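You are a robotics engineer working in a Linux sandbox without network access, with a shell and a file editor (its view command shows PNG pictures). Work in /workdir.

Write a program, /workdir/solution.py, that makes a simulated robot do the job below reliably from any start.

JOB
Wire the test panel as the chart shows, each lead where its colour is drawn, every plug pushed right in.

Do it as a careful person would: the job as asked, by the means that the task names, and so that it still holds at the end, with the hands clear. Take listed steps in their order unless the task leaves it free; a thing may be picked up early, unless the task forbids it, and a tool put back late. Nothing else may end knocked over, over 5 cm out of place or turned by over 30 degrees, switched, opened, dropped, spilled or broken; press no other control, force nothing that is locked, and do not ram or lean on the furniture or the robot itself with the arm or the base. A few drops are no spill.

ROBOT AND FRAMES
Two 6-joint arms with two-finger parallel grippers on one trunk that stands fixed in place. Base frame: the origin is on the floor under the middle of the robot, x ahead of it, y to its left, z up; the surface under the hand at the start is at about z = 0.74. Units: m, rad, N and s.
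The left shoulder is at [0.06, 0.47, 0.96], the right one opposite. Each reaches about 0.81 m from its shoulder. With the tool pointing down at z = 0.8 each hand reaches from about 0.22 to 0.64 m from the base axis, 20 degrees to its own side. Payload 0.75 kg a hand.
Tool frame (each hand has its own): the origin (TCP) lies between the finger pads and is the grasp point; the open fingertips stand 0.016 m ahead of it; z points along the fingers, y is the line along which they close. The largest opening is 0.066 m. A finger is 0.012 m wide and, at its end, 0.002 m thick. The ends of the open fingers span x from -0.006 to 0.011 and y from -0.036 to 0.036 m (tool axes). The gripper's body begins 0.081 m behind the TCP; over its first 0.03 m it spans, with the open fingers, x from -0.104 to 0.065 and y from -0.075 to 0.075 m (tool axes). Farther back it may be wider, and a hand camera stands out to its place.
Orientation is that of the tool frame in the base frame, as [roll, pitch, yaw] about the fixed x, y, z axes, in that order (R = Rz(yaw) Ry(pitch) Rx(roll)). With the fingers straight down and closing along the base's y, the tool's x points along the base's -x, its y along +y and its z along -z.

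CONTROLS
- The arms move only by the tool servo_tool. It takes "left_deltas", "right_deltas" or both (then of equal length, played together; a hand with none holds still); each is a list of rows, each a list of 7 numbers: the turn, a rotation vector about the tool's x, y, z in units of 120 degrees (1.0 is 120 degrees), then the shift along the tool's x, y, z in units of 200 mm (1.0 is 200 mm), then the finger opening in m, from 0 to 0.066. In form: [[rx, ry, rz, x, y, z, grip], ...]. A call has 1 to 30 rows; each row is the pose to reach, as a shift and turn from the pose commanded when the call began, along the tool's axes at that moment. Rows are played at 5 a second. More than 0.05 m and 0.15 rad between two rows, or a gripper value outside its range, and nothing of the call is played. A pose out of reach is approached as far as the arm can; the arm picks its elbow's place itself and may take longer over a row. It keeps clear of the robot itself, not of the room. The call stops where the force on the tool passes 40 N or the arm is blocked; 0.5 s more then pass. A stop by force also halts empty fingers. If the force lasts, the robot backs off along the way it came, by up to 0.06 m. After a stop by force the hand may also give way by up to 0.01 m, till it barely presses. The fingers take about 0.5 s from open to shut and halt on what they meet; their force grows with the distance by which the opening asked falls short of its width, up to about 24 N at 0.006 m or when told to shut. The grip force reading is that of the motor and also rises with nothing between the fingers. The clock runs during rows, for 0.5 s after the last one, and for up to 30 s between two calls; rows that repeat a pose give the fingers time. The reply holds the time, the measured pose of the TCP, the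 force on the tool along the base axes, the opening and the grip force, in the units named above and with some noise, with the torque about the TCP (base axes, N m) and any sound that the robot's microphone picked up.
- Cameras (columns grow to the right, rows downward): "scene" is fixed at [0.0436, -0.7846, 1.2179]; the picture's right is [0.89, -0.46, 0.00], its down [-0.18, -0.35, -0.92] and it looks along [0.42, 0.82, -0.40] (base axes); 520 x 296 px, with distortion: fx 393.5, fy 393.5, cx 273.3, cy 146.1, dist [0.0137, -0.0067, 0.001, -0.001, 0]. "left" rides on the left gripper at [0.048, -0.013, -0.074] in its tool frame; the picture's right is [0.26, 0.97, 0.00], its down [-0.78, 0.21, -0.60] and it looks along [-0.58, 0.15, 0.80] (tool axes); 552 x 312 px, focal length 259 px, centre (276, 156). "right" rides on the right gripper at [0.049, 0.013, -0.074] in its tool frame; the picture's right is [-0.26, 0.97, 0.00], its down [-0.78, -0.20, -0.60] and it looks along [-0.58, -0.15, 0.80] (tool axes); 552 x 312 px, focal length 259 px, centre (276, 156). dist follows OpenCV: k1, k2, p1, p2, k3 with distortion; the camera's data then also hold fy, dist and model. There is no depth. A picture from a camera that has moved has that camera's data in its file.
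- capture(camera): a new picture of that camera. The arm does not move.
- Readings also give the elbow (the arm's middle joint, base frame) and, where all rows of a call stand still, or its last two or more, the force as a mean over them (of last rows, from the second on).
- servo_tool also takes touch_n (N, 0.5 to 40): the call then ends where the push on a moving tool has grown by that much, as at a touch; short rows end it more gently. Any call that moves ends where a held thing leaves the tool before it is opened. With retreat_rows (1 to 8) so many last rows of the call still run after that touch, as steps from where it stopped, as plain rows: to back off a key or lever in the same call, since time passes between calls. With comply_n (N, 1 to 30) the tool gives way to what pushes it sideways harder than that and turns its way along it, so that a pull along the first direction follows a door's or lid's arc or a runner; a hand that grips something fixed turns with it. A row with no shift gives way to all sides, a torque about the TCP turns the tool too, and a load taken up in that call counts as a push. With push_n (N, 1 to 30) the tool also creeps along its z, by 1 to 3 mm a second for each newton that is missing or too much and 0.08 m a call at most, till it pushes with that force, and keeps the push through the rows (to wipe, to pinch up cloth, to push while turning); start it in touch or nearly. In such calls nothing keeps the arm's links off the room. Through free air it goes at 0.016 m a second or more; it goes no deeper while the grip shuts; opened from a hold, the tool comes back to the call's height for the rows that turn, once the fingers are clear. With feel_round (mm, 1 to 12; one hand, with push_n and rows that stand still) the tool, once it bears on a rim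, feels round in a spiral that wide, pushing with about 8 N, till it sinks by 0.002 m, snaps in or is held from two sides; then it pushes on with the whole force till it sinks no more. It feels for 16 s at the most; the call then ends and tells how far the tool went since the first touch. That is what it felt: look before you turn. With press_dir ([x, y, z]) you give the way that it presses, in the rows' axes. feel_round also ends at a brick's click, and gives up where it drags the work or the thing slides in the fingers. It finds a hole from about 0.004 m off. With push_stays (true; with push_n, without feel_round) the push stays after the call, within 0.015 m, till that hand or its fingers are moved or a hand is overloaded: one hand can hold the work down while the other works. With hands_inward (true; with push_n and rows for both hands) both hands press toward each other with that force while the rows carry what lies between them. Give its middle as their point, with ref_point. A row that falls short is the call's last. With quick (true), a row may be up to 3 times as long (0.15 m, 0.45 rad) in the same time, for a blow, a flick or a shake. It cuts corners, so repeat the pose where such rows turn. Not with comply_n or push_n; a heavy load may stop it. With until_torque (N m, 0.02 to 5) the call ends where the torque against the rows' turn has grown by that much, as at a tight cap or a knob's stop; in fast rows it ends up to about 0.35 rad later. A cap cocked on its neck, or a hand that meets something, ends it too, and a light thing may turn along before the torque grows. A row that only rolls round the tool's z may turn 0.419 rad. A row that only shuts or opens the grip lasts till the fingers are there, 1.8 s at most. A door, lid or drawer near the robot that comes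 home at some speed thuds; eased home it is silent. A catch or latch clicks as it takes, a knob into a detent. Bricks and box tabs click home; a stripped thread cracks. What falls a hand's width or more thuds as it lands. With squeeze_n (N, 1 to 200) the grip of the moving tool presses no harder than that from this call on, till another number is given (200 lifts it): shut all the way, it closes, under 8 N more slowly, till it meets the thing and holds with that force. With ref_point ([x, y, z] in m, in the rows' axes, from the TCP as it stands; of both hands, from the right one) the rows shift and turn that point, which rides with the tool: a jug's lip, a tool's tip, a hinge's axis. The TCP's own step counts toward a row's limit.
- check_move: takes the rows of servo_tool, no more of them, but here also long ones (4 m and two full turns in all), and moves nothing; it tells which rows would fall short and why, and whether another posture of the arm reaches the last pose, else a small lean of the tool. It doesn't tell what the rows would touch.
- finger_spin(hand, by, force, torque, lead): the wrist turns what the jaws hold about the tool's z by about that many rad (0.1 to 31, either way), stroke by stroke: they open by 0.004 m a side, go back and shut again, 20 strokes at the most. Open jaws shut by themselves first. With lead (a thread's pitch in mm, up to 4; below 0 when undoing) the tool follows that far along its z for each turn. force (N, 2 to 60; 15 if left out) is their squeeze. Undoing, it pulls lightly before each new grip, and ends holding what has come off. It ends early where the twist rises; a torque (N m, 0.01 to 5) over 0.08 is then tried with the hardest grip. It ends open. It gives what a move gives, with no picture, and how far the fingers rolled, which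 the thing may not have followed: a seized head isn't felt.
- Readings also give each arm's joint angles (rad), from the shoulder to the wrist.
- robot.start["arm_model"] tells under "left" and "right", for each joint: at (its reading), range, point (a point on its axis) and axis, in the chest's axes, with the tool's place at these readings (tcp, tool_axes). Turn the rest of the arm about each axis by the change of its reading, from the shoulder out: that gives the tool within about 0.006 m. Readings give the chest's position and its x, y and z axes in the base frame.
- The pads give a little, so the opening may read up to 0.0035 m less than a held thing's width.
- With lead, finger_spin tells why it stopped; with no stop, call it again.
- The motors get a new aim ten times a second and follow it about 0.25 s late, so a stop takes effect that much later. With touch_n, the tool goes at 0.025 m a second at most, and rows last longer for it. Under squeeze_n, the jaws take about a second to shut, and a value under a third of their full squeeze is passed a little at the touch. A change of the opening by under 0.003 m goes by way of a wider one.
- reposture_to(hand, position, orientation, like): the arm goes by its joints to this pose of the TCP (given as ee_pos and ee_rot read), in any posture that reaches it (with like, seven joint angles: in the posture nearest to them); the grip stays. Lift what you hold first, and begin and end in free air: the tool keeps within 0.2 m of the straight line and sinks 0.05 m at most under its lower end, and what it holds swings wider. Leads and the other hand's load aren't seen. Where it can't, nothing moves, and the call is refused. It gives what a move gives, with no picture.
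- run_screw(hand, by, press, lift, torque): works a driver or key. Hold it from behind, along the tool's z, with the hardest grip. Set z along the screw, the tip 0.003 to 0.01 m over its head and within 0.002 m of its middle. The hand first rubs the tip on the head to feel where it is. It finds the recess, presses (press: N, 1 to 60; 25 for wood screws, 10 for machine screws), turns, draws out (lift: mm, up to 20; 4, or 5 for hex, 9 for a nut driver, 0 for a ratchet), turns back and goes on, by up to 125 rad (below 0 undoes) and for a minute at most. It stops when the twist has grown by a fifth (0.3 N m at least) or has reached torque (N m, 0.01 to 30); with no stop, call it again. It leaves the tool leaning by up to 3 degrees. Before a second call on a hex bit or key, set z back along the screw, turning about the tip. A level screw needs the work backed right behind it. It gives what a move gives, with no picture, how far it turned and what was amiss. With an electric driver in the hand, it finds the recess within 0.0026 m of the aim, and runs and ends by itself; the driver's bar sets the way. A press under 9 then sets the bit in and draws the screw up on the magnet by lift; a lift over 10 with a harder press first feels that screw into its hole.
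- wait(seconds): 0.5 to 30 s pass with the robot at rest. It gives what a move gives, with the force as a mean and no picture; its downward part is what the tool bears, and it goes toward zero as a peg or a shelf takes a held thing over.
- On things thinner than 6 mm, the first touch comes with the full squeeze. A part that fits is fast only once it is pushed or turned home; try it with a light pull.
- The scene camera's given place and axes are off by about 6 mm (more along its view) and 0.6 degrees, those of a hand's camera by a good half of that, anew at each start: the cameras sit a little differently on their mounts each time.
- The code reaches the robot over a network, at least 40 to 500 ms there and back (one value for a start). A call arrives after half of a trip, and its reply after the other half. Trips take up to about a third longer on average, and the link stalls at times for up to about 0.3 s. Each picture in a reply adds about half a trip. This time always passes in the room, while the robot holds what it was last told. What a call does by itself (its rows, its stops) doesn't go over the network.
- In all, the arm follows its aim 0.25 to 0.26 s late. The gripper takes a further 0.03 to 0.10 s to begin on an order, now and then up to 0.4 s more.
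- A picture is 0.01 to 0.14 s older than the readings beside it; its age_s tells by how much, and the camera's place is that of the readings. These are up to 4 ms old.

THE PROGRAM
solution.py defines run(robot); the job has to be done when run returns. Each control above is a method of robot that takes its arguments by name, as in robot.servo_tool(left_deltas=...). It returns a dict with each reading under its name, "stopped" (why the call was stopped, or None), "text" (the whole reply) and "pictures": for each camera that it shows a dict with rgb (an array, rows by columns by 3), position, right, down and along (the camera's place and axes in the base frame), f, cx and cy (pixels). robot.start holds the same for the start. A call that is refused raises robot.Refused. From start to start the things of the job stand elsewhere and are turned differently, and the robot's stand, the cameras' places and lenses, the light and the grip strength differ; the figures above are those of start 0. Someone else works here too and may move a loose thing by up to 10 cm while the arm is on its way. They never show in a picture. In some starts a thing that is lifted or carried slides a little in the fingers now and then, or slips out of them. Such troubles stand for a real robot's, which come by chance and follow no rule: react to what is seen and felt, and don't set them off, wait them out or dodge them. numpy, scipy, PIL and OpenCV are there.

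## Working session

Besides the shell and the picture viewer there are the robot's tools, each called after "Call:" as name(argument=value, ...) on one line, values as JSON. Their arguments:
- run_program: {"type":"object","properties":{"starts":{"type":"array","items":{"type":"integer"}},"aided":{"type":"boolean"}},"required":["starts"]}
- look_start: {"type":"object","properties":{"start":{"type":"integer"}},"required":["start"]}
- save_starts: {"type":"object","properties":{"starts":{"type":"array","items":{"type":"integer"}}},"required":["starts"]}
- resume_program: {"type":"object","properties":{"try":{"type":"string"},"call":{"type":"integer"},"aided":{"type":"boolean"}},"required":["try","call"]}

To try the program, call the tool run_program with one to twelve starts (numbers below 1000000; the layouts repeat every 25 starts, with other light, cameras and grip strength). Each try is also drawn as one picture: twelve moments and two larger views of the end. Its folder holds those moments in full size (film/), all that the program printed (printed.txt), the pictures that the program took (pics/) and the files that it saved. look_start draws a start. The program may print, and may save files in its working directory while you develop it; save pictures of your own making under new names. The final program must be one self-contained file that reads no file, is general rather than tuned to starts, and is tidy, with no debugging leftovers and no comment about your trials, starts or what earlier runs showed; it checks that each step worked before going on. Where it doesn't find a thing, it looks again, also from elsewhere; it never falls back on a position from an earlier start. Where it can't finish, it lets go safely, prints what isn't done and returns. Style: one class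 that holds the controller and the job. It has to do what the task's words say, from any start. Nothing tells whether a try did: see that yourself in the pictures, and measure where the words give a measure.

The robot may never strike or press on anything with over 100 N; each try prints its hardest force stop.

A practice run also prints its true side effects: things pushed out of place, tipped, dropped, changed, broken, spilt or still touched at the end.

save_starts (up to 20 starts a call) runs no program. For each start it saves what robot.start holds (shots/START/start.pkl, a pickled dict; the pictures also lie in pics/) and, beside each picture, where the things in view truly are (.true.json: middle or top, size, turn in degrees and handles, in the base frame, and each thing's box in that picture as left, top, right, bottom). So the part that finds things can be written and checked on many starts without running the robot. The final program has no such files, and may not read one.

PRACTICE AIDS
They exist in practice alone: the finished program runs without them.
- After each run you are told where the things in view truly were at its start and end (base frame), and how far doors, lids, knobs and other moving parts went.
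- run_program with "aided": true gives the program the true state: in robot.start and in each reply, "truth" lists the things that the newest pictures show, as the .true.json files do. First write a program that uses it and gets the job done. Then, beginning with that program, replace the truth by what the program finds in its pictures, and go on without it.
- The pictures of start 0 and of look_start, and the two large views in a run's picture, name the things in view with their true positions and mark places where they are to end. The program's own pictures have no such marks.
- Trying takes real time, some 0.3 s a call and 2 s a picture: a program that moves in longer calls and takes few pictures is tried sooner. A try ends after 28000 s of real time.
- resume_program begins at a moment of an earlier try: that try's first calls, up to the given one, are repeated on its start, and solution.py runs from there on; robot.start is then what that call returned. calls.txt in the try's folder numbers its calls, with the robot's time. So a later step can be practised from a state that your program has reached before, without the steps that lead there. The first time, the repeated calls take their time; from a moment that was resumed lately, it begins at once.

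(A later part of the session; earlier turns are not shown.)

```bash
cd /workdir; sed -n 1180,1720p wiring.py
```

```text
        return plug

    def views_of(self, target, hand=None):
        """Yields pictures of a place, each from a direction unlike those before."""
        arm = self.take_turn(hand or ("left" if target[1] > 0 else "right"))
        arm.grip = OPEN
        offset, mounting = self.camera_mount(arm)
        options, sights = [], []
        for azimuth in range(-120, 121, 20):
            for tilt in (-30, -15, 0, 15):
                axes = leaning(azimuth, tilt)
                sight = axes @ mounting @ unit(np.array([0, -0.12, 1]))
                distance = max(0.23, (self.panel[2] + 0.165 - target[2]) / -sight[2])
                position = target - distance * sight - axes @ offset
                q = self.easy_posture(arm, position, axes)
                if q is not None and self.room(position, axes, OPEN)[0] > 0.02:
                    behind = self.behind_panel(target - distance * sight, target - 0.01 * UP)
                    cost = 4 * distance + 2 * behind + 0.3 * self.strain(q)
                    options.append(SimpleNamespace(q=q, sight=sight, cost=cost))
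        while options:
            best = min(options, key=lambda option: option.cost + 0.25 * np.abs(option.q - arm.q).max() + sum(
                4 * max(0.5 - np.linalg.norm(option.sight - sight), 0) for sight in sights))
            options = [option for option in options if option is not best]
            sights.append(best.sight)
            self.travel({arm.name: best.q})
            yield self.look(arm)

    def stations(self):
        """Places on the mat round the panel, the likeliest for a plug first."""
        spots = [(-0.15, 0), (-0.12, 0.22), (0.06, 0.22), (0.06, -0.22), (-0.12, -0.22),
                 (0, 0.07), (0, -0.07), (-0.15, 0.11), (-0.15, -0.11), (-0.03, 0.33), (-0.03, -0.33)]
        heights = [0 if (np.abs(spot) < FACE).all() else -PANEL_HEIGHT for spot in spots]
        return list(self.on_panel(np.c_[spots, heights] + RADIUS * UP))

    def take_stock(self):
        """Notes roughly where each lead lies."""
        merits = {lead.sockets: 0.3 for lead in self.leads}
        for station in self.stations()[:5]:
            views = list(islice(self.views_of(station), 2))
            for lead in self.leads:
                plugs = self.find_plugs(views, lead) if views else []
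                self.note("stock", lead.sockets, [(p.middle.round(3).tolist(), float(round(p.merit, 2))) for p in plugs[:3] if p.merit > 0.2])
                if plugs and plugs[0].merit > merits[lead.sockets]:
                    merits[lead.sockets], lead.place = plugs[0].merit, plugs[0].middle

    @staticmethod
    def visits(places, place, within):
        return sum(np.linalg.norm(other - place) < within for other in places)

    def locate(self, lead):
        """Finds a lead's loose plugs where they should be, or else anywhere; twice-failed finds are passed over."""
        places = self.stations()
        if lead.place is not None:
            places = [lead.place] + sorted(places, key=lambda place: np.linalg.norm(place - lead.place))
        for place in places:
            views = []
            for view in islice(self.views_of(place), 3 if place is lead.place else 2):
                views.append(view)
                if len(views) < 2:
                    continue
                plugs = self.find_plugs(views, lead)
                self.note("found", [(p.middle.round(3).tolist(), p.axis.round(2).tolist(), p.merits.round(2).tolist(), p.support.round(2).tolist()) for p in plugs[:3]])
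                plugs = [plug for plug in plugs if plug.support.mean() > 0.3
                         and self.visits(lead.sightings, plug.middle, 0.015) < 2]
                plugs = [plug for plug in plugs if plug.merit > max(0.4, 0.6 * plugs[0].merit)]
                if plugs:
                    lead.place, likes = plugs[0].middle, [self.likeness(view, lead) for view in views]
                    return [self.laid_flat(views, likes, plug) for plug in plugs[:2]], views
        lead.sightings = []
        raise Trouble("a plug was not found")

    # ------------------------------------------------------------------- planning

    def hand_points(self, opening):
        finger = self.skins[0] + [0, opening / 2, 0]
        return np.vstack([finger, finger * [1, -1, 1], self.skins[1]])

    def hand_tree(self, position, axes, opening, held=None):
        points = self.hand_points(opening)
        if held:
            points = np.vstack([points, held.tip + np.arange(0, 0.08, 0.01)[:, None] * held.axis])
        return cKDTree(position + points @ axes.T)

    def gap(self, tree, position, axes, opening):
        """The distance, up to 0.06 m, of a hand from the points of the other."""
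        points = position + self.hand_points(opening)[::2] @ axes.T
        return min(tree.query(points, distance_upper_bound=0.06)[0].min(), 0.06)

    def obstacles(self, position, axes, opening):
        """The hand's room from solid things, and from a plug and its cable in each socket."""
        points = self.hand_points(opening)
        margin = np.interp(points[:, 2], [-0.08, 0.016], [0.003, 0.0])
        points = position + points @ axes.T
        x, y, z = ((points - self.panel[:3]) @ about_z(self.panel[3])).T
        u, v, _ = ((points - self.chart[:3]) @ about_z(self.chart[3])).T
        beyond = np.array([np.abs(x) - FACE[0], np.abs(y) - FACE[1], z])
        solid = np.min([z + PANEL_HEIGHT + 0.001,
                        np.linalg.norm(np.maximum(beyond, 0), axis=0) + np.minimum(beyond.max(axis=0), 0),
                        np.max([0.9 * (CHART[0] + 0.45 * z - u), np.abs(v) - CHART[1], z - CHART[2]], axis=0)], axis=0)
        low = z < 0.09
        away, z = np.sqrt((x[low] - SOCKETS[:, :1]) ** 2 + (y[low] - SOCKETS[:, 1:2]) ** 2), z[low]
        gaps = np.sqrt(away ** 2 + np.maximum(z - PLUG + PIN + 0.003, 0) ** 2) - RADIUS - margin[low]
        crowding = np.clip(1 - away / 0.035, 0, 1) * np.clip((0.085 - z) / 0.04, 0, 1)
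        return (solid - margin).min(), gaps.min(axis=1, initial=0.06), crowding.max(axis=1, initial=0)

    def room(self, position, axes, opening):
        """The hand's room from solid things and seated plugs, and how far it intrudes where cables rise."""
        solid, gaps, crowding = self.obstacles(position, axes, opening)
        return gaps[list(self.seated)].min(initial=solid), crowding[list(self.seated)].sum()

    def easy_posture(self, arm, position, axes):
        """The posture for a pose with the wrist bent forward, clear of its limits and the trunk; or None."""
        for part, margin in (([0, 0, -arm.hand], 0.14), ([-0.105, 0, -0.125], 0.125)):
            x, _, z = position + axes @ part - arm.shoulder
            if np.hypot(x, z + 0.11) < margin:
                return None
        return next((q for q in self.postures(arm, position, axes, MARGINS) if q[4] > 0.22), None)

    @staticmethod
    def strain(q):
        """A cost for postures near the end of the reach or with a nearly straight wrist."""
        return 3 * max(0.9 - q[2], 0) + 3 * max(0.45 - q[4], 0) + 0.1 * abs(q[3]) + 0.05 * abs(q[5])

    @staticmethod
    def facing(arm, position, tilt, swivel=0):
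        """Tool axes with the fingers leaning away from the shoulder, or by a swivel more across."""
        away = position - arm.shoulder
        return leaning(np.degrees(np.arctan2(away[1], away[0])) - arm.side * swivel, tilt)

    @staticmethod
    def grasped(angle):
        """A plug in the tool frame, its pin turned from the fingers toward the camera by an angle."""
        axis = -np.array([np.sin(np.radians(angle)), 0, np.cos(np.radians(angle))])
        return SimpleNamespace(tip=PINCH - MIDDLE * axis, axis=axis)

    @staticmethod
    def angle_of(held):
        return np.degrees(np.arctan2(-held.axis[0], -held.axis[2]))

    @staticmethod
    def upright(held, azimuth):
        """Tool axes that make a held plug vertical, with the fingers leaning toward an azimuth."""
        ahead = unit(UP - held.axis * held.axis[2])
        return about_z(np.radians(azimuth)) @ np.array([ahead, np.cross(held.axis, ahead), held.axis])

    @staticmethod
    def placed(held, position, axes):
        """A held plug in the base frame."""
        tip, axis = position + axes @ held.tip, axes @ held.axis
        return SimpleNamespace(tip=tip, axis=axis, middle=tip + MIDDLE * axis, rear=tip + PLUG * axis)

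    def over(self, held, number, azimuth, height):
        """The pose that holds a plug upright with its tip at a height over a socket."""
        axes = self.upright(held, azimuth)
        return self.on_panel(SOCKETS[number]) + height * UP - axes @ held.tip, axes

    def ways_in(self, arm, held, number):
        """The ways to put a held plug into a socket: azimuth, cost, and added cost of a plug in each socket."""
        ways, others = [np.r_[0, BARRED, np.zeros(len(SOCKETS))]], (SOCKETS - SOCKETS[number])[:, :2]
        usable = USABLE[0] < self.angle_of(held) < USABLE[1] and abs((PINCH - held.tip) @ held.axis - 0.031) < 0.011
        for azimuth in range(-120, 121, 5) if usable else ():
            position, axes = self.over(held, number, azimuth, -PIN)
            low = self.easy_posture(arm, position - 0.008 * UP, axes)
            if low is None or self.easy_posture(arm, position + 0.05 * UP, axes) is None:
                continue
            solid, gaps, crowding = self.obstacles(position + 0.002 * UP, axes, CLEAR)
            tight = np.interp(np.r_[solid, gaps], [-0.0041, -0.004, 0.002], [BARRED, 1.2, 0])
            sight = ((axes @ (arm.mount[0] - held.tip)) @ about_z(self.panel[3]))[:2]
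            aside = np.linalg.norm(others - np.clip(others @ sight / (sight @ sight), 0, 1)[:, None] * sight, axis=1)
            outward = azimuth * arm.side
            added = tight[1:] + 0.6 * crowding + 3 * np.clip(1 - aside / 0.03, 0, 1)
            added[number] = 0
            ways.append(np.r_[azimuth, tight[0] + self.strain(low) + abs(outward + 30) / 120 + max(outward, 0) / 40, added])
        return np.array(ways)

    @staticmethod
    def costs_of(ways, filled):
        return ways[:, 1] + ways[:, 2:][:, list(filled)].sum(axis=1)

    def way_in(self, arm, held, number, chance=0.0):
        """The cost and azimuth of the best way to put a held plug into a socket."""
        ways = self.ways_in(arm, held, number)
        costs = self.costs_of(ways, self.seated) + chance * self.random.random(len(ways))
        return costs.min(), ways[costs.argmin(), 0]

    def all_ways(self, numbers):
        return {(hand, number): self.ways_in(self.arms[hand], self.grasped(48), number)
                for hand in HANDS for number in numbers}

    def share_out(self, lead, filled, ways):
        """Decides which hand fills which socket of a lead after some others are filled; gives the cost."""
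        numbers = sorted(lead.sockets, key=lambda number: -SOCKETS[number, 0])
        costs = {(hand, number): (self.costs_of(ways[hand, number], list(filled) + numbers[:k]).min()
                                  + 6 * max(-self.arms[hand].side * SOCKETS[number, 1] - 0.02, 0)) ** 2
                 for hand in HANDS for k, number in enumerate(numbers)}
        cost, hands = min((sum(costs[pair] for pair in zip(hands, numbers)) + (hands[0] == hands[1]) * (8 + len(filled)),
                           hands) for hands in product(HANDS, repeat=2))
        lead.hands = dict(zip(numbers, hands))
        return cost

    def plan(self):
        """Puts the leads in the order in which the plugs already seated are least in the way."""
        ways, plans = self.all_ways(range(len(SOCKETS))), [(0, [])]
        for _ in self.leads:
            longer = {}
            for (cost, order), lead in product(plans, self.leads):
                filled = [number for earlier in order for number in earlier.sockets]
                if lead.sockets[0] not in filled:
                    lateness = 2 * len(order) * SOCKETS[list(lead.sockets), 0].sum()
                    longer.setdefault(frozenset(filled + list(lead.sockets)), []).append(
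                        (cost + self.share_out(lead, filled, ways) + lateness, order + [lead]))
            plans = [min(options, key=lambda plan: plan[0]) for options in longer.values()]
        self.leads = plans[0][1]

    def duties(self, arm, lead):
        """The free sockets of a lead that an arm is to fill."""
        return [number for number, hand in lead.hands.items() if hand == arm.name and number not in self.seated]

    def choices(self, arm, lead, angles):
        """Holds by which an arm may take a plug, each with the cost of going on from it."""
        holds, numbers = [self.grasped(angle) for angle in angles], self.duties(arm, lead)
        return [(arm, held, min([7] + [self.way_in(arm, held, number)[0] for number in numbers])
                 + abs(angle - 44) / 45) for held, angle in zip(holds, angles)]

    @staticmethod
    def cable_room(arm, plug, position, axes):
        """How far the cable of a hanging plug passes in front of the motor, or on its inner side."""
        x, y, z = axes.T @ (plug.cable - position) - PINCH
        front = z * np.sin(np.radians(GRAZING)) - x * np.cos(np.radians(GRAZING))
        aside = -arm.side * y - 0.026
        return np.hypot(max(front, 0), max(aside, 0)) + min(max(front, aside), 0)

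    def best_grasp(self, plug, choices, tree=None, chance=0.0, like=None):
        """The best way to take a plug, among choices of an arm, a hold and a cost.

        If the plug hangs from the other hand, the tree holds that hand's points.
        """
        grasps, hanging = [SimpleNamespace(cost=np.inf)], tree is not None
        across = unit(np.cross(plug.axis, [1, 0.02, 0.03] if abs(plug.axis[2]) > 0.7 else UP))
        for (arm, held, cost), slant, roll in product(choices, (0, -0.2, 0.2, -0.4, 0.4) if hanging else (0,),
                                                      np.radians(range(0, 360, 10))):
            axis, opening = unit(held.axis + [0, slant, 0]), AROUND + 0.015 * abs(slant)
            inner, outer = unit(UP - axis * axis[2]), turn(roll * plug.axis) @ across
            axes = np.array([plug.axis, outer, np.cross(plug.axis, outer)]).T @ [axis, inner, np.cross(axis, inner)]
            position, ahead = plug.middle - axes @ PINCH, axes[:, 2]
            retreat = -ahead if hanging else unit(UP - ahead)
            q = self.easy_posture(arm, position, axes) if ahead[2] < 0.3 else None
            if q is None or self.easy_posture(arm, position + APPROACH * retreat, axes) is None:
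                continue
            room, crowding = self.room(position + 0.002 * UP, axes, opening)
            if room < -0.002:
                continue
            total = (cost + self.strain(q) + 0.5 * crowding + 500 * max(0.001 - room, 0) + 3 * axes[2, 1] ** 2
                     + 1.5 * slant ** 2 + chance * self.random.random())
            if hanging:
                total += (2 * max(0.3 - ahead[0], 0) + 60 * max(0.025 - self.cable_room(arm, plug, position, axes), 0)
< truncated lines 257-286 >
...locked = (np.linalg.norm((line[:, None] - plugs)[..., :2], axis=2) < 0.012) \
                & (line[:, 2:] < socket[2] + 0.05)
            options.append((self.strain(q) + 2.5 * (first @ unit(sight[:2])) ** 2 + 5 * distance
                            + 0.7 * blocked.any() + 250 * max(0.012 - tree.query(line[3:])[0].min(), 0)
                            + 8 * max(socket[2] + ABOVE - position[2], 0)
                            + sum(5 * max(0.4 - np.linalg.norm(sight - other), 0) for other in shunned),
                            q, position, axes))
        for _, q, position, axes in sorted(options, key=lambda option: option[0]):
            if self.room(position, axes, arm.grip)[0] > 0.02 and all(
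                    self.gap(tree, position - rise * UP, axes, arm.grip) > 0.038 for rise in (0, 0.03, -0.035)):
                return q
        raise Trouble("there is no room for both hands")

    def within_reach(self, arm, position, axes):
        """The posture for a pose, or for the nearest one toward the shoulder."""
        for share in np.arange(0, 0.6, 0.015):
            q = self.easy_posture(arm, position + share * (arm.shoulder - position) * [1, 1, 0], axes)
            if q is not None:
                return q
        raise Trouble(f"the {arm.name} arm cannot reach {np.round(position, 3)}")

    def akin(self, arm, q, position, axes):
        """A posture like a given one for a pose, drawn toward the shoulder as need be; else the given one."""
        for share in np.arange(0, 0.6, 0.015):
            for other in self.postures(arm, position + share * (arm.shoulder - position) * [1, 1, 0], axes, 0.03):
                if other[4] * q[4] > 0 and np.abs(other - q).max() < 2.6:
                    return other
        return q

    def shifted(self, arm, q, height, aside=0.0):
        """A posture like a given one, raised to a height and moved to the arm's own side."""
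        position, axes = self.tool_at(arm, q)
        return self.akin(arm, q, np.r_[position[0], position[1] + arm.side * aside, max(position[2], height)], axes)

    def blend(self, arm, first, last, count):
        """Postures that turn the wrist's joints evenly while the TCP keeps to a straight line."""
        start, end = self.forward(arm, first)[0], self.forward(arm, last)[0]
        path = []
        for share in np.arange(1, count) / count:
            q = first + share * (last - first)
            for _ in range(3):
                here = self.forward(arm, q)[0]
                jacobian = np.array([self.forward(arm, q + d)[0] - here for d in 1e-4 * np.eye(6)[:3]]).T / 1e-4
                q[:3] += np.linalg.solve(jacobian.T @ jacobian + 0.001 * np.eye(3),
                                         jacobian.T @ (start + share * (end - start) - here))
                q[2] = max(q[2], 0.5)
            path.append(q)
        return path + [last]

    def route(self, stops):
        """Paths through equally many postures for each hand given, which the hands reach together."""
        arms = [self.arms[hand] for hand in stops]
        paths = {hand: [] for hand in stops}
        firsts = [arm.q for arm in arms]
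        for lasts in zip(*stops.values()):
            way = max(max(np.abs(b - a).max() / 0.11,
                          np.linalg.norm(self.forward(arm, b)[0] - self.forward(arm, a)[0]) / 0.03)
                      for arm, a, b in zip(arms, firsts, lasts))
            if way > 0.1 or not paths[arms[0].name]:
                for arm, a, b in zip(arms, firsts, lasts):
                    paths[arm.name] += self.blend(arm, a, b, int(way) + 1)
                firsts = lasts
        return paths

    def clearance(self, paths):
        """The least room that the hands have on paths, from things high up and from each other."""
        least = 0.06
        for k in range(len(next(iter(paths.values())))):
            poses = [(*self.tool_at(arm, paths[arm.name][k] if arm.name in paths else arm.q), arm.grip)
                     for arm in self.arms.values()]
            least = min([least, self.gap(self.hand_tree(*poses[0]), *poses[1]) - 0.01]
                        + [self.room(*pose)[0] for pose in poses if pose[0][2] > self.panel[2] + 0.1])
        return least

    def travel(self, goals, height=ABOVE):
        """Takes hands up, across at a height over the panel's face, and down to postures."""
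        tries = []
        for rise, aside in ((0, 0), (0.03, 0), (0, 0.025), (0.03, 0.04), (0.07, 0), (0.12, 0.02)):
            level = self.panel[2] + height + rise
            paths = self.route({hand: [self.shifted(self.arms[hand], q, level, aside)
                                       for q in (self.arms[hand].q, goal)] + [goal]
                                for hand, goal in goals.items()})
            tries.append((self.clearance(paths), paths))
            if tries[-1][0] > 0.012:
                break
        for hand in goals:
            self.arms[hand].drift = np.zeros(6)
        self.follow(max(tries, key=lambda trial: trial[0])[1])

    # ------------------------------------------------------------------- grasping

    def holds(self, arm):
        """Tells by the fingers' opening whether an arm still has its plug."""
        if not 0.007 < self.reply[arm.name + "_width"] < 0.0135:
            arm.held = None
        return arm.held is not None

    def hold_tone(self, view, tips, axes, colour):
        """How much of the barrel of plugs, placed in the tool frame, has a colour in a picture."""
        aside = unit(np.cross(axes, view.position - tips))
        spots = np.array(list(product(np.linspace(PIN + 0.002, BARREL - 0.002, 6), (-0.003, 0, 0.003))))
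        points = tips[:, None] + spots[:, :1] * axes[:, None] + spots[:, 1:] * aside[:, None]
        pixels = sample(view.smooth, self.project(view, points)) / view.arm.white
        return np.exp(-(self.colour_gap(pixels, colour, 0.15) / 0.13) ** 2).mean(axis=1)

    def fit_hold(self, view, held, swing, slide, depth):
        """The hold that best fits a picture, among those swung, slid and set deeper from a given one."""
        shares = np.array(list(product(*(np.linspace(-1, 1, count) for count in (7, 25, 5)))))
        angles = np.radians(self.angle_of(held) + swing * shares[:, 0])
        axes = -np.c_[np.sin(angles), 0 * angles, np.cos(angles)]
        along = (PINCH - held.tip) @ held.axis
        tips = (held.tip + along * held.axis + (slide * shares[:, 1:2] - along) * axes
                + depth * shares[:, 2:] * np.cross(axes, [0, 1, 0]))
        local, colour = self.hand_view(view), view.arm.colour
        best = (self.outline_score(local, tips, axes, 1.0) + 0.4 * self.hold_tone(local, tips, axes, colour)
                - 0.02 * np.abs(shares).sum(axis=1)).argmax()
        fit = self.fit_plug([local], tips[best], axes[best], np.diag([0.001, 0.0004, 0.001, 0.035, 0.015, 0.035]) ** 2)
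        fit.tone = self.hold_tone(local, fit.tip[None], fit.axis[None], colour)[0]
        fit.merit = fit.support[0] + 0.4 * fit.tone
        return fit

    def check_hold(self, arm, view, doubt=False):
        """Measures how the plug sits between the fingers, if it is in doubt or has shifted."""
        if not self.holds(arm):
            raise Trouble("a plug is not between the fingers")
        held, local = arm.held, self.hand_view(view)

        def shift(first, second):
            rows = [self.project(local, plug.tip + np.array([[0], [PIN], [BARREL]]) * plug.axis)[:, 1]
                    for plug in (first, second)]
            return np.abs(rows[0] - rows[1]).max()

        fits = [self.fit_hold(view, held, 2, 0.001, 0.0005)]
        if fits[0].merit < 0.85:
            fits.append(self.fit_hold(view, held, 9, 0.006, 0.002))
        if fits[-1].merit < 0.8 and doubt:
            others = [self.fit_hold(view, self.grasped(angle), 12, 0.014, 0.004) for angle in range(-10, 166, 25)]
            fits += [fit for fit in others if fit.support[0] > 0.42]
        best = max(fits, key=lambda fit: fit.merit - 0.07 * (fit is not fits[0]))
        fit = min((fit for fit in fits if shift(fit, best) < 3), key=lambda fit: -fit.axis @ held.axis)
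        self.note("hold", arm.name, 1000 * fit.tip, self.angle_of(fit), fit.support, fit.tone, "was", 1000 * held.tip, self.angle_of(held), fits[0].merit, shift(fit, held))
        if fit.support[0] > 0.3 and fit.tone > 0.55 and (doubt or shift(fit, held) > 3):
            arm.held = fit

    def sight_again(self, plug, lead, views):
        """Finds a plug again in the first of some pictures; the others help if it has not moved."""
        view, likes = views[0], [self.likeness(view, lead) for view in views]
        seen = self.refine_plug(views, likes, plug.middle, plug.axis, 0.004, 0.06)
        seen = self.refine_plug([view], likes[:1], seen.middle, seen.axis, 0.002, 0.03)
        if seen.support[0] < 0.55:
            sight = unit(seen.middle - view.position)
            moved = max((self.refine_plug([view], likes[:1], seen.middle + way * sight, seen.axis, 0.005, swing)
                         for way in (-0.01, -0.005, 0, 0.005, 0.01, 0.017, 0.024) for swing in (0.06, 0.2)),
                        key=lambda other: other.merit + 2 * other.support[0])
            if moved.merit > seen.merit - 0.03 and moved.support[0] > seen.support[0] + 0.13:
                seen = moved
        if seen.support[0] > 0.5:
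            seen = self.fitted([view], likes[:1], seen.middle, seen.axis, 0.002 * np.eye(3), 0.03 * np.eye(3))
        seen = self.laid_flat([view], likes[:1], seen)
        if seen.merit < 0.25 or seen.support[0] < 0.22:
            self.note("lost", seen.middle, seen.merit, seen.support)
            raise Trouble("a plug is not where it was seen")
        return seen

    def take(self, grasp, plug, lead):
        """Grasps a plug just seen from a few centimetres off, looking at it again on the way."""
        arm, axes = grasp.arm, grasp.axes
        floor = self.floor(plug.middle)
        lying = plug.middle[2] < floor + 0.025
        for distance, tolerance in ((0.015, 0), (0, 0), (0, 0.002), (0, 0.003), (0, 0.004)):
            before = plug
            if not distance:
                plug = self.sight_again(plug, lead, [self.look(arm)])
            turned = turn(np.cross(axes @ grasp.axis, plug.axis)) @ axes
            if distance and self.easy_posture(arm, plug.middle - turned @ PINCH, turned) is not None and self.room(
                    plug.middle - turned @ PINCH + 0.002 * UP, turned, grasp.opening)[0] > 0.0005:
                axes = turned
            goal = plug.middle - axes @ PINCH
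            goal[2] += max(0, floor + 0.0003 - (goal + axes @ (FINGER[2] * [1, 0, 1]))[2])
            position, now = self.tool(arm)
            miss = now.T @ (goal + axes @ PINCH - position) - PINCH
            self.note("plug", plug.middle, plug.axis, plug.support, plug.merit, 1000 * (plug.middle - before.middle), "miss", 1000 * miss)
            if np.linalg.norm(miss * [1, 0.4, 1]) < tolerance * (1 + 0.8 * lying):
                break
            self.line(arm, goal + distance * grasp.retreat, axes, speed=0.05,
                      push=0 if lying and not distance else None)
        else:
            raise Trouble("the fingers did not get round a plug")
        axis = unit(now.T @ plug.axis * [1, 0, 1])
        self.shut(arm, SimpleNamespace(tip=now.T @ (plug.middle - position) * [1, 0, 1] - MIDDLE * axis, axis=axis), lead)

    def shut(self, arm, held, lead):
        """Closes the fingers on a plug."""
        try:
            self.set_grip(arm, 0.0)
        except Trouble:
            self.set_grip(arm, 0.0)
        arm.held, arm.colour = held, lead.colour
        if not self.holds(arm):
            raise Trouble("the fingers missed a plug")

    def release(self, arm, opening=CLEAR):
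        """Relaxes the arm and opens the fingers a little."""
        with suppress(Trouble):
            self.line(arm, self.tool(arm)[0] + 0.001 * UP, push=0)
        self.set_grip(arm, opening)
        arm.held = None

    def let_go(self, arm, opening=CLEAR):
        """Releases a plug and draws the fingers back."""
        self.release(arm, opening)
        position, axes = self.tool(arm)
        self.line(arm, position + 0.045 * unit(0.4 * UP - axes[:, 2]), speed=0.08)

    def withdraw(self, arm, distance=0.06):
        """Sheds any cable from a hand: draws it back along the fingers, then points these down."""
        position, axes = self.tool(arm)
        lean = np.cross(axes[:, 2], -UP)
        lean *= max(np.arccos(-axes[2, 2]) - 0.17, 0) / (np.linalg.norm(lean) + 1e-9)
        room = min(self.room(position, axes, arm.grip)[0], 0.004)
        for back, share in ((1, 1), (1, 0.6), (0.5, 1), (0.5, 0.6), (1, 0), (0, 0.6), (0.5, 0)):
            goal = position - back * distance * axes[:, 2]
            stops = [self.akin(arm, arm.q, goal, turn(part * lean) @ axes) for part in (0, share)]
            paths = self.route({arm.name: [q for q in stops if q[4] > 0.2 and q is not arm.q] or [arm.q]})
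            if self.clearance(paths) > 0.008 and all(
                    self.room(*self.tool_at(arm, q), arm.grip)[0] > room - 0.004 for q in paths[arm.name]):
                self.note("withdraw", arm.name, back, share, self.tool_at(arm, paths[arm.name][-1])[0] - position, self.tool_at(arm, paths[arm.name][-1])[1][:, 2])
                return self.follow(paths)

    def pick_up(self, lead):
        """Takes a plug that lies loose."""
        plugs, views = self.locate(lead)
        lead.sightings.append(plugs[0].middle)
        choices = [choice for arm in self.arms.values()
                   for choice in self.choices(arm, lead, (48, 55, 65, 78, 90, 105))]
        for _ in range(3):
            grasp = min((self.best_grasp(plug, choices, chance=0.5 * lead.mishaps) for plug in plugs),
                        key=lambda grasp: grasp.cost - (grasp.cost < np.inf and 3 * grasp.plug.merit))
            if grasp.cost == np.inf:
                raise Trouble("a plug lies where no hand can take it")
            self.note("pick", lead.sockets, grasp.arm.name, grasp.cost, self.angle_of(grasp), grasp.axes[:, 2])
            arm = self.take_turn(grasp.arm.name)
            arm.grip = grasp.opening
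            self.travel({arm.name: self.easy_posture(arm, grasp.position + APPROACH * grasp.retreat, grasp.axes)})
            views = [self.look(arm)] + views
            plugs = [self.sight_again(grasp.plug, lead, views)]
            if plugs[0].axis @ grasp.plug.axis > 0.975:
                break
        self.take(grasp, plugs[0], lead)
        lead.sightings = []
        self.line(arm, self.tool(arm)[0] + 0.03 * UP)
        self.check_hold(arm, self.look(arm), True)

    def resting_places(self, arm, lead):
        """Yields ways to lay a held plug on the face or the mat: cost, pose, posture, and the plug as it would lie."""
        other, plugs = self.other(arm), self.on_panel(SOCKETS[list(self.seated)])
```

```bash
cd /workdir; sed -n 1772,2300p wiring.py
```

```text
        self.withdraw(arm)

    def meeting_place(self):
        """Where a plug hangs for a hand to take it: in front of the panel, in reach of both."""
        return np.array([np.clip(self.panel[0] - FACE[0] - 0.04, 0.32, 0.35), 0, self.panel[2] + 0.16])

    def held_at(self, arm, position, tilt):
        """A posture at a place with the fingers leaning away from the shoulder, by about a tilt."""
        for change in (0, -8, -16, -24, -32):
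            q = self.easy_posture(arm, position, self.facing(arm, position, tilt + change))
            if q is not None:
                return q
        return self.within_reach(arm, position, self.facing(arm, position, 30))

    def beside(self, arm):
        """A posture next to the meeting place."""
        return self.held_at(arm, self.meeting_place() + [0, 0.07 * arm.side, 0.03], 45)

    def come_level(self):
        """Brings hands that are one over the other side by side, swinging the cable clear of the lower one."""
        low, high = sorted(self.arms.values(), key=lambda arm: self.tool(arm)[0][2])
        (bottom, facing), (top, axes) = self.tool(low), self.tool(high)
        if top[2] < bottom[2] + 0.15 or not (low.held and high.held):
            return
        ahead, length = unit(facing[:, 2] * [1, 1, 0]), np.linalg.norm(top - bottom)
        tries = []
        for back, aside in ((0.05, 0.15), (0.04, 0.17), (0.06, 0.12)):
            lows = [self.within_reach(low, bottom - back * ahead, facing)] * 2 + [self.beside(low)]
            places = [top[:2], top[:2] + [0, 0.08 * high.side],
                      self.tool_at(low, lows[2])[0][:2] + [0.03, aside * high.side]]
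            highs = []
            for place, q in zip(places, lows):
                anchor = self.tool_at(low, q)[0]
                height = np.sqrt(max(length ** 2 - np.sum((place - anchor[:2]) ** 2), 0))
                highs.append(self.within_reach(high, np.r_[place, anchor[2] + height], axes))
            tries.append(self.route({high.name: highs + [self.beside(high)], low.name: lows + lows[-1:]}))
        self.follow(max(tries, key=lambda paths: min(self.clearance(paths), 0.01)))

    def hang(self, arm, shake):
        """Lifts a lead by one plug till the other hangs at the meeting place, the cable on the inner side."""
        other, place = self.other(arm), self.meeting_place()
        top = self.held_at(arm, place + [0.015, 0.03 * arm.side, 0.248], 55)
        top[5] = -0.6
        if other.held:
            self.come_level()
            self.travel({each.name: self.beside(each) for each in (arm, other)})
            self.follow(self.route({
                arm.name: [self.shifted(arm, arm.q, place[2] + 0.19), top],
                other.name: [self.shifted(other, other.q, 0), self.held_at(other, place - 0.012 * UP, 45)]}))
            self.let_go(other)
        else:
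            if other.side * self.tool(other)[0][1] < 0.15:
                self.park(other)
            here = self.tool(arm)[0]
            down = self.held_at(arm, np.r_[min(here[0], 0.45), here[1], self.panel[2] + 0.26], 12)
            spun = np.r_[down[:5], -1.3]
            down[5] = np.clip(arm.q[5] + arm.q[3], *(arm.limits[:, 5] + [0.15, -0.15]))
            high = self.held_at(arm, self.tool_at(arm, down)[0] + 0.12 * UP, 55)
            high[5] = -2.6 if shake else top[5]
            self.follow(self.route({arm.name: [self.shifted(arm, arm.q, self.panel[2] + ABOVE), down, spun, high, top]}))

    def views_near(self, grasp, tree):
        """Yields pictures of a plug in the air, taken a little way back from a planned grasp."""
        arm, target = grasp.arm, grasp.plug.middle
        offset, mounting = self.camera_mount(arm)
        wanted = unit(target - grasp.position - grasp.axes @ offset)
        options, sights = [], []
        for azimuth, tilt in product(range(-130, 131, 10), (15, 30, 45)):
            axes = leaning(azimuth, tilt)
            sight = axes @ mounting @ unit(np.array([0, -0.15, 1]))
            position = target - 0.2 * sight - axes @ offset
            q = self.easy_posture(arm, position, axes)
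            if q is not None and self.room(position, axes, OPEN)[0] > 0.03 \
                    and self.gap(tree, position, axes, OPEN) > 0.025:
                options.append((np.linalg.norm(sight - wanted) + 0.5 * self.strain(q) - tilt / 100, q, sight))
        arm.grip = OPEN
        for _, q, sight in sorted(options, key=lambda option: option[0]):
            if all(np.linalg.norm(unit(sight[:2]) - unit(other[:2])) > 0.4 for other in sights):
                self.travel({arm.name: q}, 0 if sights else ABOVE)
                sights.append(sight)
                yield self.look(arm)

    def take_hanging(self, holder, lead):
        """Has the other hand find and take the plug that hangs below an arm."""
        arm, place = self.other(holder), self.meeting_place()
        choices = self.choices(arm, lead, (40, 45, 50, 70, 90, 110))
        tree = self.hand_tree(*self.tool(holder), 2 * RADIUS, holder.held)
        plug = SimpleNamespace(middle=place, axis=UP, cable=place + 0.125 * UP)
        grasp = self.best_grasp(plug, choices[:3], tree, 0.3 * lead.mishaps)
        views = []
        for view, merit in zip(self.views_near(grasp, tree), (None, 0.55, 0.45, 0.4)):
            views.append(view)
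            if merit:
                plug = self.find_hanging(views, lead, place)
                self.note("in air", plug.middle, plug.axis, plug.merits, plug.support, "cable", 1000 * (plug.cable - plug.middle))
                if plug.merit > merit and plug.support.mean() > 0.6 * merit:
                    break
        else:
            raise Trouble("a plug was not seen in the air")
        grasp = self.best_grasp(plug, choices, tree, 0.1 * lead.mishaps, grasp.axes)
        if grasp.cost == np.inf:
            raise Trouble("a plug hangs where the other hand cannot take it")
        self.note("air grasp", arm.name, grasp.cost, self.angle_of(grasp), grasp.axis[1], grasp.axes[:, 2], self.cable_room(arm, grasp.plug, grasp.position, grasp.axes))
        arm.grip, arm.drift = grasp.opening, np.zeros(6)
        stops = [self.easy_posture(arm, grasp.position + (APPROACH + back * np.array([1, 1, 0])) * grasp.retreat,
                                   grasp.axes) for back in (0.05, 0.025, 0)]
        self.follow(self.route({arm.name: [q for q in stops if q is not None]}))
        self.take(grasp, self.sight_again(plug, lead, [self.look(arm)] + views), lead)
        self.check_hold(arm, self.look(arm), True)

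    def unplug(self, lead, number):
        """Pulls a plug out again, to put it in afresh or to get at the other end of its lead."""
        arm = self.take_turn(lead.hands[number])
        del self.seated[number]
        cost, azimuth, angle = min((*self.way_in(arm, self.grasped(angle), number, 0.2 * lead.mishaps), angle)
                                   for angle in (44, 48, 52))
        self.seated[number] = lead
        if cost >= BARRED:
            raise Trouble("a plug cannot be reached")
        arm.grip = CLEAR
        position, axes = self.over(self.grasped(angle), number, azimuth, -PIN)
        self.travel({arm.name: self.within_reach(arm, position + APPROACH * unit(0.4 * UP - axes[:, 2]), axes)})
        free = arm.lead
        for back in (0.015, 0, 0):
            self.look(arm)
            self.line(arm, position - back * axes[:, 2], axes, speed=0.05)
        arm.lead = free
        self.draw_out(arm, number)

    def draw_out(self, arm, number):
        """Grasps the seated plug that stands between the fingers and works it out of its socket."""
        position, axes = self.tool(arm)
        held = SimpleNamespace(tip=axes.T @ (self.on_panel(SOCKETS[number]) - PIN * UP - position) * [1, 0, 1],
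                               axis=unit(axes.T @ UP * [1, 0, 1]))
        try:
            self.shut(arm, held, self.seated[number])
            position, axes = self.over(held, number, np.degrees(np.arctan2(axes[1, 2], axes[0, 2])), -0.011)
            for pull in (15, 19, 23, 27):
                with suppress(Trouble):
                    self.line(arm, position, axes, speed=0.03, push=-pull)
                    if self.tip_from(arm, number)[2] < 0:
                        self.circle(arm, position, axes, [0.003] * 12 + [0], 2, -pull)
                self.check_hold(arm, self.look(arm))
                self.note("pulled", pull, 1000 * self.tip_from(arm, number), self.reply[arm.name + "_ft_force"])
                if self.tip_from(arm, number)[2] > -0.001:
                    if self.proud(number):
                        self.cluttered.add(number)
                        self.redone.append(number)
                    del self.seated[number]
                    return
            raise Trouble("a plug did not come out")
        except Trouble:
            self.let_go(arm)
            raise

    # ------------------------------------------------------------------ inserting

    def measure_hold(self, arm):
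        """Measures how the plug sits between the fingers with both cameras; tells if both saw it well."""
        views = [self.look(arm), self.look(self.other(arm))]
        self.check_hold(arm, views[0])
        if self.holds(views[1].arm):
            self.check_hold(views[1].arm, views[1])
        if not all(view.fixed for view in views):
            self.note("no stereo", [view.fixed for view in views])
            return False
        position, axes = self.tool(arm)
        plug = self.placed(arm.held, position, axes)
        for _ in range(2):
            plug = self.fit_plug(views, plug.tip, plug.axis, np.diag([0.002] * 3 + [0.06] * 3) ** 2)
        held = SimpleNamespace(tip=axes.T @ (plug.tip - position), axis=axes.T @ plug.axis)
        self.note("stereo", 1000 * held.tip, self.angle_of(held), plug.support, "moved", 1000 * (held.tip - arm.held.tip))
        if plug.support.min() > 0.12:
            arm.held = held
        return plug.support[1] > 0.2

    def tip_from(self, arm, number):
        return self.placed(arm.held, *self.tool(arm)).tip - self.on_panel(SOCKETS[number])

    def dip(self, arm, number, azimuth):
        """Lines the pin up with a socket and lowers it by the shoulder alone; tells if it went in."""
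        slope = self.jacobian(arm, arm.q, arm.held.tip)[:3, 1]
        height = self.tip_from(arm, number)[2]
        for tolerance in np.linspace(0.0005, 0.0014, 7):
            height = 0.009 if height < 0.0025 else min(height - 0.001, 0.007)
            position, axes = self.over(arm.held, number, azimuth, 0)
            self.line(arm, position + slope * height / slope[2], axes, speed=0.05)
            tip = self.tip_from(arm, number)
            height, miss = tip[2], np.linalg.norm(tip - slope * tip[2] / slope[2])
            if miss < tolerance and height < 0.0085:
                break
        self.note("hover", 1000 * tip, 1000 * miss, 1000 * tolerance)
        return self.sink(arm, number)

    def sink(self, arm, number):
        """Lowers the pin by the shoulder alone; tells if it went into the socket."""
        slope = self.jacobian(arm, arm.q, arm.held.tip)[2, 1]
        change = np.array([0, -(self.tip_from(arm, number)[2] + 0.007) / slope, 0, 0, 0, 0])
        self.follow({arm.name: [arm.q + share * change for share in (0.33, 0.66, 1)]}, hold=2, push=0)
        self.note("dip", 1000 * self.tip_from(arm, number), self.reply[arm.name + "_ft_force"])
        return self.tip_from(arm, number)[2] < -0.003

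    def circle(self, arm, position, axes, radii, turns, push):
        """Moves the tool round a pose on a level spiral, pushing down."""
        angles = 2 * np.pi * (np.linspace(0, turns, len(radii)) + self.random.random())
        self.follow({arm.name: [self.posture(arm, position + radius * about_z(angle)[:, 0], axes)
                                for radius, angle in zip(radii, angles)]}, push=push)

    def rub(self, arm, number, azimuth, radius):
        """Slides the pin's tip round on the face, pressing lightly; tells if it fell into the socket."""
        radii = radius * np.r_[np.sqrt(np.linspace(0.08, 1, 24)), 0.5, 0]
        self.circle(arm, *self.over(arm.held, number, azimuth, -0.002), radii, 2, 1.6)
        self.note("rub", 1000 * self.tip_from(arm, number), self.reply[arm.name + "_ft_force"])
        return self.sink(arm, number)

    def sweep(self, arm, number, azimuth, lowest):
        """Bends cables away from a socket, leading the pin round it as widely as there is room.

        A second, low round makes up for the errors of height found in the first.
        """
        centre, axes = self.over(arm.held, number, azimuth, 0)
        least, start = min(self.room(centre, axes, 2 * RADIUS)[0], 0.002), 8 * self.random.random()
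        corners = [centre + 0.002 * UP]
        for step in range(10):
            goals = centre + np.linspace(0.022, 0.008, 8)[:, None] * about_z((start + step) * np.pi / 4)[:, 0]
            corners.append(next((goal for goal in goals if self.easy_posture(arm, goal, axes) is not None
                                 and self.room(goal, axes, 2 * RADIUS)[0] >= least), goals[-1]))
        errors = np.zeros(len(corners))
        for height in (0.01, lowest):
            for k, corner in enumerate(corners):
                self.line(arm, corner + (height - errors[k]) * UP, axes, push=0)
                errors[k] = self.tip_from(arm, number)[2] - height
                self.note("skim", 1000 * self.tip_from(arm, number))
                if errors[k] + height < -0.0025:
                    break
            errors[0] = min(errors.mean(), 0)
            self.line(arm, self.tool(arm)[0] + (0.012 - errors[0] - self.tip_from(arm, number)[2]) * UP, push=0)
        self.cluttered.discard(number)

    def push_home(self, arm, number, azimuth, wary):
        """Pushes a plug whose pin is in the socket's mouth; tells if it snapped in or else stands a pull.

        If wary, it gives up on a plug that halts a cable's thickness short.
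        """
        snaps, lean = self.snaps, np.zeros(3)
        for depth, push in ((0.011, 0), (0.014, 3), (0.016, 7), (0.016, 11), (0.016, 14)):
            position, axes = self.over(arm.held, number, azimuth, -depth)
            if self.snaps == snaps and push > 10:
                self.circle(arm, position + lean, axes, [0.001] + [0.002] * 12 + [0.001, 0], 2, push - 2)
            self.line(arm, position + lean, axes, speed=0.02, push=push)
            if self.snaps == snaps and push != 3:
                self.check_hold(arm, self.look(arm))
            tip = self.tip_from(arm, number)
            self.note("push", push, 1000 * tip, self.reply[arm.name + "_ft_force"])
            if self.snaps > snaps and push > 10:
                return True
            if self.snaps == snaps and (tip[2] > (-0.005 if push else -0.0035) or np.linalg.norm(tip[:2]) > 0.008
                                        or wary and push > 5 and -0.0146 < tip[2] < -0.0126):
                return False
            if self.snaps == snaps and np.linalg.norm(tip[:2]) > 0.0012:
                lean[:2] = np.clip(lean[:2] - 0.6 * tip[:2], -0.003, 0.003)
        if tip[2] > -0.0143:
            return False
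        self.line(arm, self.tool(arm)[0] + 0.002 * UP, speed=0.02, push=-6)
        self.check_hold(arm, self.look(arm))
        self.note("pull", 1000 * self.tip_from(arm, number), self.reply[arm.name + "_ft_force"])
        fast = self.tip_from(arm, number)[2] < -0.0135
        if fast:
            self.line(arm, *self.over(arm.held, number, azimuth, -0.016), speed=0.02, push=9)
        return fast

    def stand_off(self, view, number, most=0.005):
        """How much better a picture fits a plug that stands out of its socket than one pushed right in."""
        rises = np.arange(-0.001, most, 0.00025)
        tips = self.on_panel(SOCKETS[number]) + (rises - PIN)[:, None] * UP
        along, end, like = OUTLINE[:, 0], OUTLINE[:, 3], self.likeness(view, self.seated[number])
        uv, normals, weights = self.outline(view, tips, np.tile(UP, (len(rises), 1)))
        weights *= (along >= PIN) * np.where((end != 0) | (along > BARREL), 1, 0.3) * (sample(view.fingers, uv) == 0)
        step = np.linalg.norm(sample(view.smooth, uv + normals) - sample(view.smooth, uv - normals), axis=-1)
        own = sample(like, uv - 2 * normals) - 0.5 * sample(like, uv + 2 * normals)
        scores = (weights * step / (step + 25) * (0.6 + own)).sum(axis=-1) - 100 * np.abs(rises)
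        self.note("SEAT", number, view.arm.name, view.fixed, 1000 * rises[scores.argmax()], scores.max(), scores[rises > 0.0016].max() - scores[rises < 0.0011].max())
        return view.fixed * (scores[rises > 0.0016].max() - scores[rises < 0.0011].max())

    def proud(self, number):
        """Tells whether a seated plug seems to stand out and is worth another try."""
        return self.doubts[number] >= DOUBT and self.redone.count(number) < 4

    def tugged(self, arm, number, before):
        """Tells whether the panel has moved, since a picture by the other hand, as an arm left a socket."""
        after, spots = self.look(before.arm), SOCKETS[number] + [[0, -0.04, 0], [0, 0.04, 0]]
        if before.fixed and after.fixed:
            shift = self.project(after, self.on_panel(spots)) - self.project(before, self.on_panel(spots, before.panel))
            self.note("tug", np.abs(shift).max())
            return np.abs(shift).max() > 6
        self.note("tug unseen", before.fixed, after.fixed)
        return not self.look(arm).fixed or np.abs(self.panel - before.panel).max() > 0.005

    def stir(self, arm, q, radius):
        """Screws the fingers back from a posture on a wide helix, out of any loop of cable round them."""
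        position, axes = self.tool_at(arm, q)
        self.follow(self.route({arm.name: [self.akin(arm, q, position - 0.06 * axes[:, 2], axes), q]}))
        for share in (1, 0.7, 0.4):
            helix = [position + axes @ (share * radius * min(k / 3, 1, (30 - k) / 3) * about_z(k * np.pi / 6)[:, 0]
                                        - (0.02 + 0.0014 * k) * UP) for k in range(31)]
            paths = {arm.name: [self.akin(arm, q, point, axes) for point in helix]}
            if self.clearance(paths) > 0.005:
                return self.follow(paths)

    def leave(self, arm, number, before):
        """Takes an open hand off a socket: up off the cables that it has pressed down, then back and away.

        While the panel follows the hand, a cable has caught on the fingers, and the hand tries again.
        """
        self.line(arm, self.tool(arm)[0] + 0.04 * UP, speed=0.06)
        low = arm.q
        if getattr(self, 'peek', False): self.look(arm)
        for radius in (0, 0.02, 0.025, 0.03):
            if radius:
                self.note("HOOKED")
                self.stir(arm, low, radius)
                before = self.look(before.arm)
            self.withdraw(arm, 0.02 if radius else 0.075)
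            if not self.tugged(arm, number, before):
                self.doubts[number] += self.stand_off(self.look(arm), number)
                paths = self.route({arm.name: [self.shifted(arm, arm.q, self.panel[2] + 0.14)]})
                if self.clearance(paths) < 0.008:
                    return
                self.follow(paths)
                if not self.tugged(arm, number, before):
                    return

    def insert(self, arm, lead, number):
        """Guides the held plug into a socket, with the other hand's camera looking on, and lets go."""
        other = self.other(arm)
        azimuth = self.way_in(arm, arm.held, number, 0.2 * lead.mishaps)[1]
        if not other.held:
            other.grip = OPEN
        posts = [self.lookout(other, number, azimuth, [])]
        self.note("insert", number, arm.name, azimuth)
        self.come_level()
        self.travel({arm.name: self.within_reach(arm, *self.over(arm.held, number, azimuth, 0.03)), other.name: posts[0]})
        planned, snaps = arm.held, self.snaps
        for attempt in range(5):
            self.check_hold(arm, self.look(arm), True)
            if number in self.cluttered:
                self.sweep(arm, number, azimuth, 0.003 - 0.001 * attempt)
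                self.check_hold(arm, self.look(arm), True)
            if abs(self.angle_of(arm.held) - self.angle_of(planned)) > 5:
                ways = self.ways_in(arm, arm.held, number)
                if (self.costs_of(ways, self.seated)[np.abs(ways[:, 0] - azimuth) < 6] >= BARRED).all():
                    raise Trouble("a plug has swung in the fingers")
            self.line(arm, *self.over(arm.held, number, azimuth, 0.012), speed=0.06, push=0 if attempt else None)
            if (not self.measure_hold(arm) or attempt == 2) and attempt and len(posts) < 3:
                posts.append(self.lookout(other, number, azimuth, posts))
                self.note("other lookout")
                self.travel({other.name: posts[-1]}, 0.1)
                self.measure_hold(arm)
            entered = self.dip(arm, number, azimuth) or self.rub(arm, number, azimuth, 0.0022 + 0.0003 * attempt)
            if not (entered and self.push_home(arm, number, azimuth, attempt < 2 and lead.mishaps < 2)):
                if self.tip_from(arm, number)[2] < -0.012:
                    self.note("BLOCKED")
                    self.cluttered.add(number)
                self.line(arm, self.tool(arm)[0] + (0.01 - self.tip_from(arm, number)[2]) * UP, speed=0.05, push=0)
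                if self.snaps <= snaps:
                    continue
            self.seated[number], self.doubts[number] = lead, 0
            self.release(arm)
            views = [self.look(arm), self.look(other)]
            most, self.snaps = 0.005 if self.snaps > snaps else 0.016, snaps + 1
            self.doubts[number] = sum(self.stand_off(view, number, most) for view in views)
            if not self.proud(number) or attempt == 4:
                return self.leave(arm, number, views[1])
            self.note("PROUD")
            self.draw_out(arm, number)
            self.snaps = snaps
        lead.awkward = arm.held
        raise Trouble("a plug did not go into its socket")

    # ------------------------------------------------------------------------ job

    def advance(self, lead):
        """Does the next step toward connecting a lead."""
        done = [number for number in lead.sockets if number in self.seated]
        holders = [arm for arm in self.arms.values() if self.holds(arm)]
        jobs = {arm.name: [number for number in self.duties(arm, lead) if arm.held is not lead.awkward
                           and self.way_in(arm, arm.held, number)[0] < BARRED] for arm in holders}
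        unfit = [arm.name for arm in holders if self.duties(arm, lead) and not jobs[arm.name]]
        if done and not holders and (lead.searches >= 3 or any(map(self.proud, done))):
            lead.searches = 0
            self.unplug(lead, max(done, key=self.proud))
        elif not holders:
            lead.searches += bool(done)
            self.pick_up(lead)
        elif not done and (len(holders) < 2 or unfit):
            holder = next((arm for arm in holders if arm.name not in unfit[:1]), holders[0])
            self.hang(holder, lead.mishaps > 0)
            self.take_hanging(holder, lead)
        elif any(jobs.values()):
            number, hand = max(((number, hand) for hand in jobs for number in jobs[hand]),
                               key=lambda job: SOCKETS[job[0], 0])
            self.insert(self.arms[hand], lead, number)
        else:
            self.lay_down(holders[0], lead)

    def recover(self):
        """Draws the hands clear; one that a cable keeps stopping lets go of its plug."""
        for arm in self.arms.values():
            with suppress(Trouble):
                tangled = arm.stops > 2 or self.other(arm).stops > 4
                if (tangled or not self.holds(arm)) and arm.grip != CLEAR:
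                    self.set_grip(arm, CLEAR)
                    arm.held = None
                position, axes = self.tool(arm)
                height = position[2] - self.panel[2]
                if height < 0.06 or not arm.held:
                    way = UP if arm.held else 0.4 * UP * (height < 0.06) - axes[:, 2]
                    self.line(arm, position + 0.045 * unit(way), push=0)
                if height < ABOVE and (arm.stops or not arm.held):
                    self.withdraw(arm, 0 if arm.held else 0.06)

    def connected(self, lead):
        return all(number in self.seated and not self.proud(number) for number in lead.sockets)

    def connect(self, lead):
        """Seats both plugs of a lead, taking up the work again after a mishap."""
        if self.connected(lead):
            return
        self.share_out(lead, self.seated, self.all_ways(lead.sockets))
        self.note('share', lead.hands)
        lead.mishaps, lead.searches, lead.awkward, lead.sightings, lead.rests = 0, 0, None, [], []
        for _ in range(30):
            if self.connected(lead) or lead.mishaps > 8:
                return
            try:
                self.advance(lead)
                for arm in self.arms.values():
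                    arm.stops = 0
            except (Trouble, ValueError) as trouble:
                self.note("TROUBLE", trouble)
                lead.mishaps += 1
                self.recover()
            self.mark(lead.sockets)

    def put_down(self, lead):
        """Lays down what the hands still hold of a lead, and opens them."""
        for arm in self.arms.values():
            try:
                if self.holds(arm):
                    self.lay_down(arm, lead)
            except Trouble as trouble:
                self.note(trouble)
        for arm in self.arms.values():
            if arm.grip < CLEAR:
                self.set_grip(arm, CLEAR)
                arm.held = None

    def bareness(self, view, number):
        """How well a picture shows the panel's print where a plug in a socket would hide it, up to 1."""
        socket = self.on_panel(SOCKETS[number])
        aside = unit(np.cross(UP, view.position - socket))
        points = socket + 0.001 * np.array([rise * UP + step * aside for rise in range(22) for step in range(-4, 5)])
        if self.hidden(view, points + 0.0002 * UP).any():
            return 0
        uv = self.project(view, points)
        local = (self.on_level(view, uv, self.panel[2])[0] - self.panel[:3]) @ about_z(self.panel[3])
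        drawn = sample(cv2.GaussianBlur(self.texture, (0, 0), 1.5), ((local[:, :2] + FACE) / TEXEL)[:, ::-1])
        return np.corrcoef(drawn, sample(view.smooth, uv).min(axis=1))[0, 1]

    def inspect(self):
        """Looks over the panel, more closely if a plug was heard to pop out, and strikes out those not seated."""
        popped = self.snaps < len(self.seated)
        views = [view for side in (1, -1) for view in
                 islice(self.views_of(self.on_panel(np.array([0, 0.06 * side, 0]))), 2 + 2 * popped) if view.fixed]
        for number, lead in list(self.seated.items()) if views else ():
            merit = self.plug_merit(views, [self.likeness(view, lead) for view in views],
                                    self.on_panel(SOCKETS[[number]]) + (MIDDLE - PIN) * UP, UP[None]).max()
            bareness = max(self.bareness(view, number) for view in views)
            doubt = sum(self.stand_off(view, number, 0.016 if popped else 0.005) for view in views)
            self.note("inspect", number, merit, bareness, popped, "doubt", self.doubts[number], doubt)
            self.doubts[number] = doubt + (0 if popped else self.doubts[number])
            if bareness > (0.88 if popped else 0.96) and merit < 0.4:
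                del self.seated[number]
        self.snaps = len(self.seated)

    def prepare(self):
        """Finds the panel, reads the chart, looks where the leads lie and plans their order."""
        for remaining in (2, 1, 0):
            try:
                self.survey()
                self.read_chart()
                self.take_stock()
                return self.plan()
            except Trouble as trouble:
                self.note("TROUBLE", trouble)
                if not remaining:
                    raise

    def wire(self):
        """Connects the leads, and again those that an inspection finds wanting."""
        for _ in range(3):
            for lead in self.leads:
                self.connect(lead)
                self.put_down(lead)
            self.inspect()
            if all(map(self.connected, self.leads)):
                return

    def work(self):
        """Does the whole job, takes the hands away and tells what is not done."""
        try:
            self.prepare()
            self.wire()
        except Trouble as trouble:
            print(f"Gave up: {trouble}.")
        for arm in self.arms.values():
            try:
                self.set_grip(arm, max(arm.grip, CLEAR))
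                self.park(arm)
            except Trouble as trouble:
                print(f"The {arm.name} hand is not parked: {trouble}.")
        wanting = [number for number in range(len(SOCKETS))
                   if number not in self.seated or self.doubts[number] >= DOUBT]
        print(f"Not done: sockets {wanting} (counted from the far left) have no plug pushed right in." if wanting
              else "All leads are plugged in as the chart shows.")


def run(robot):
    Wiring(robot).work()
```

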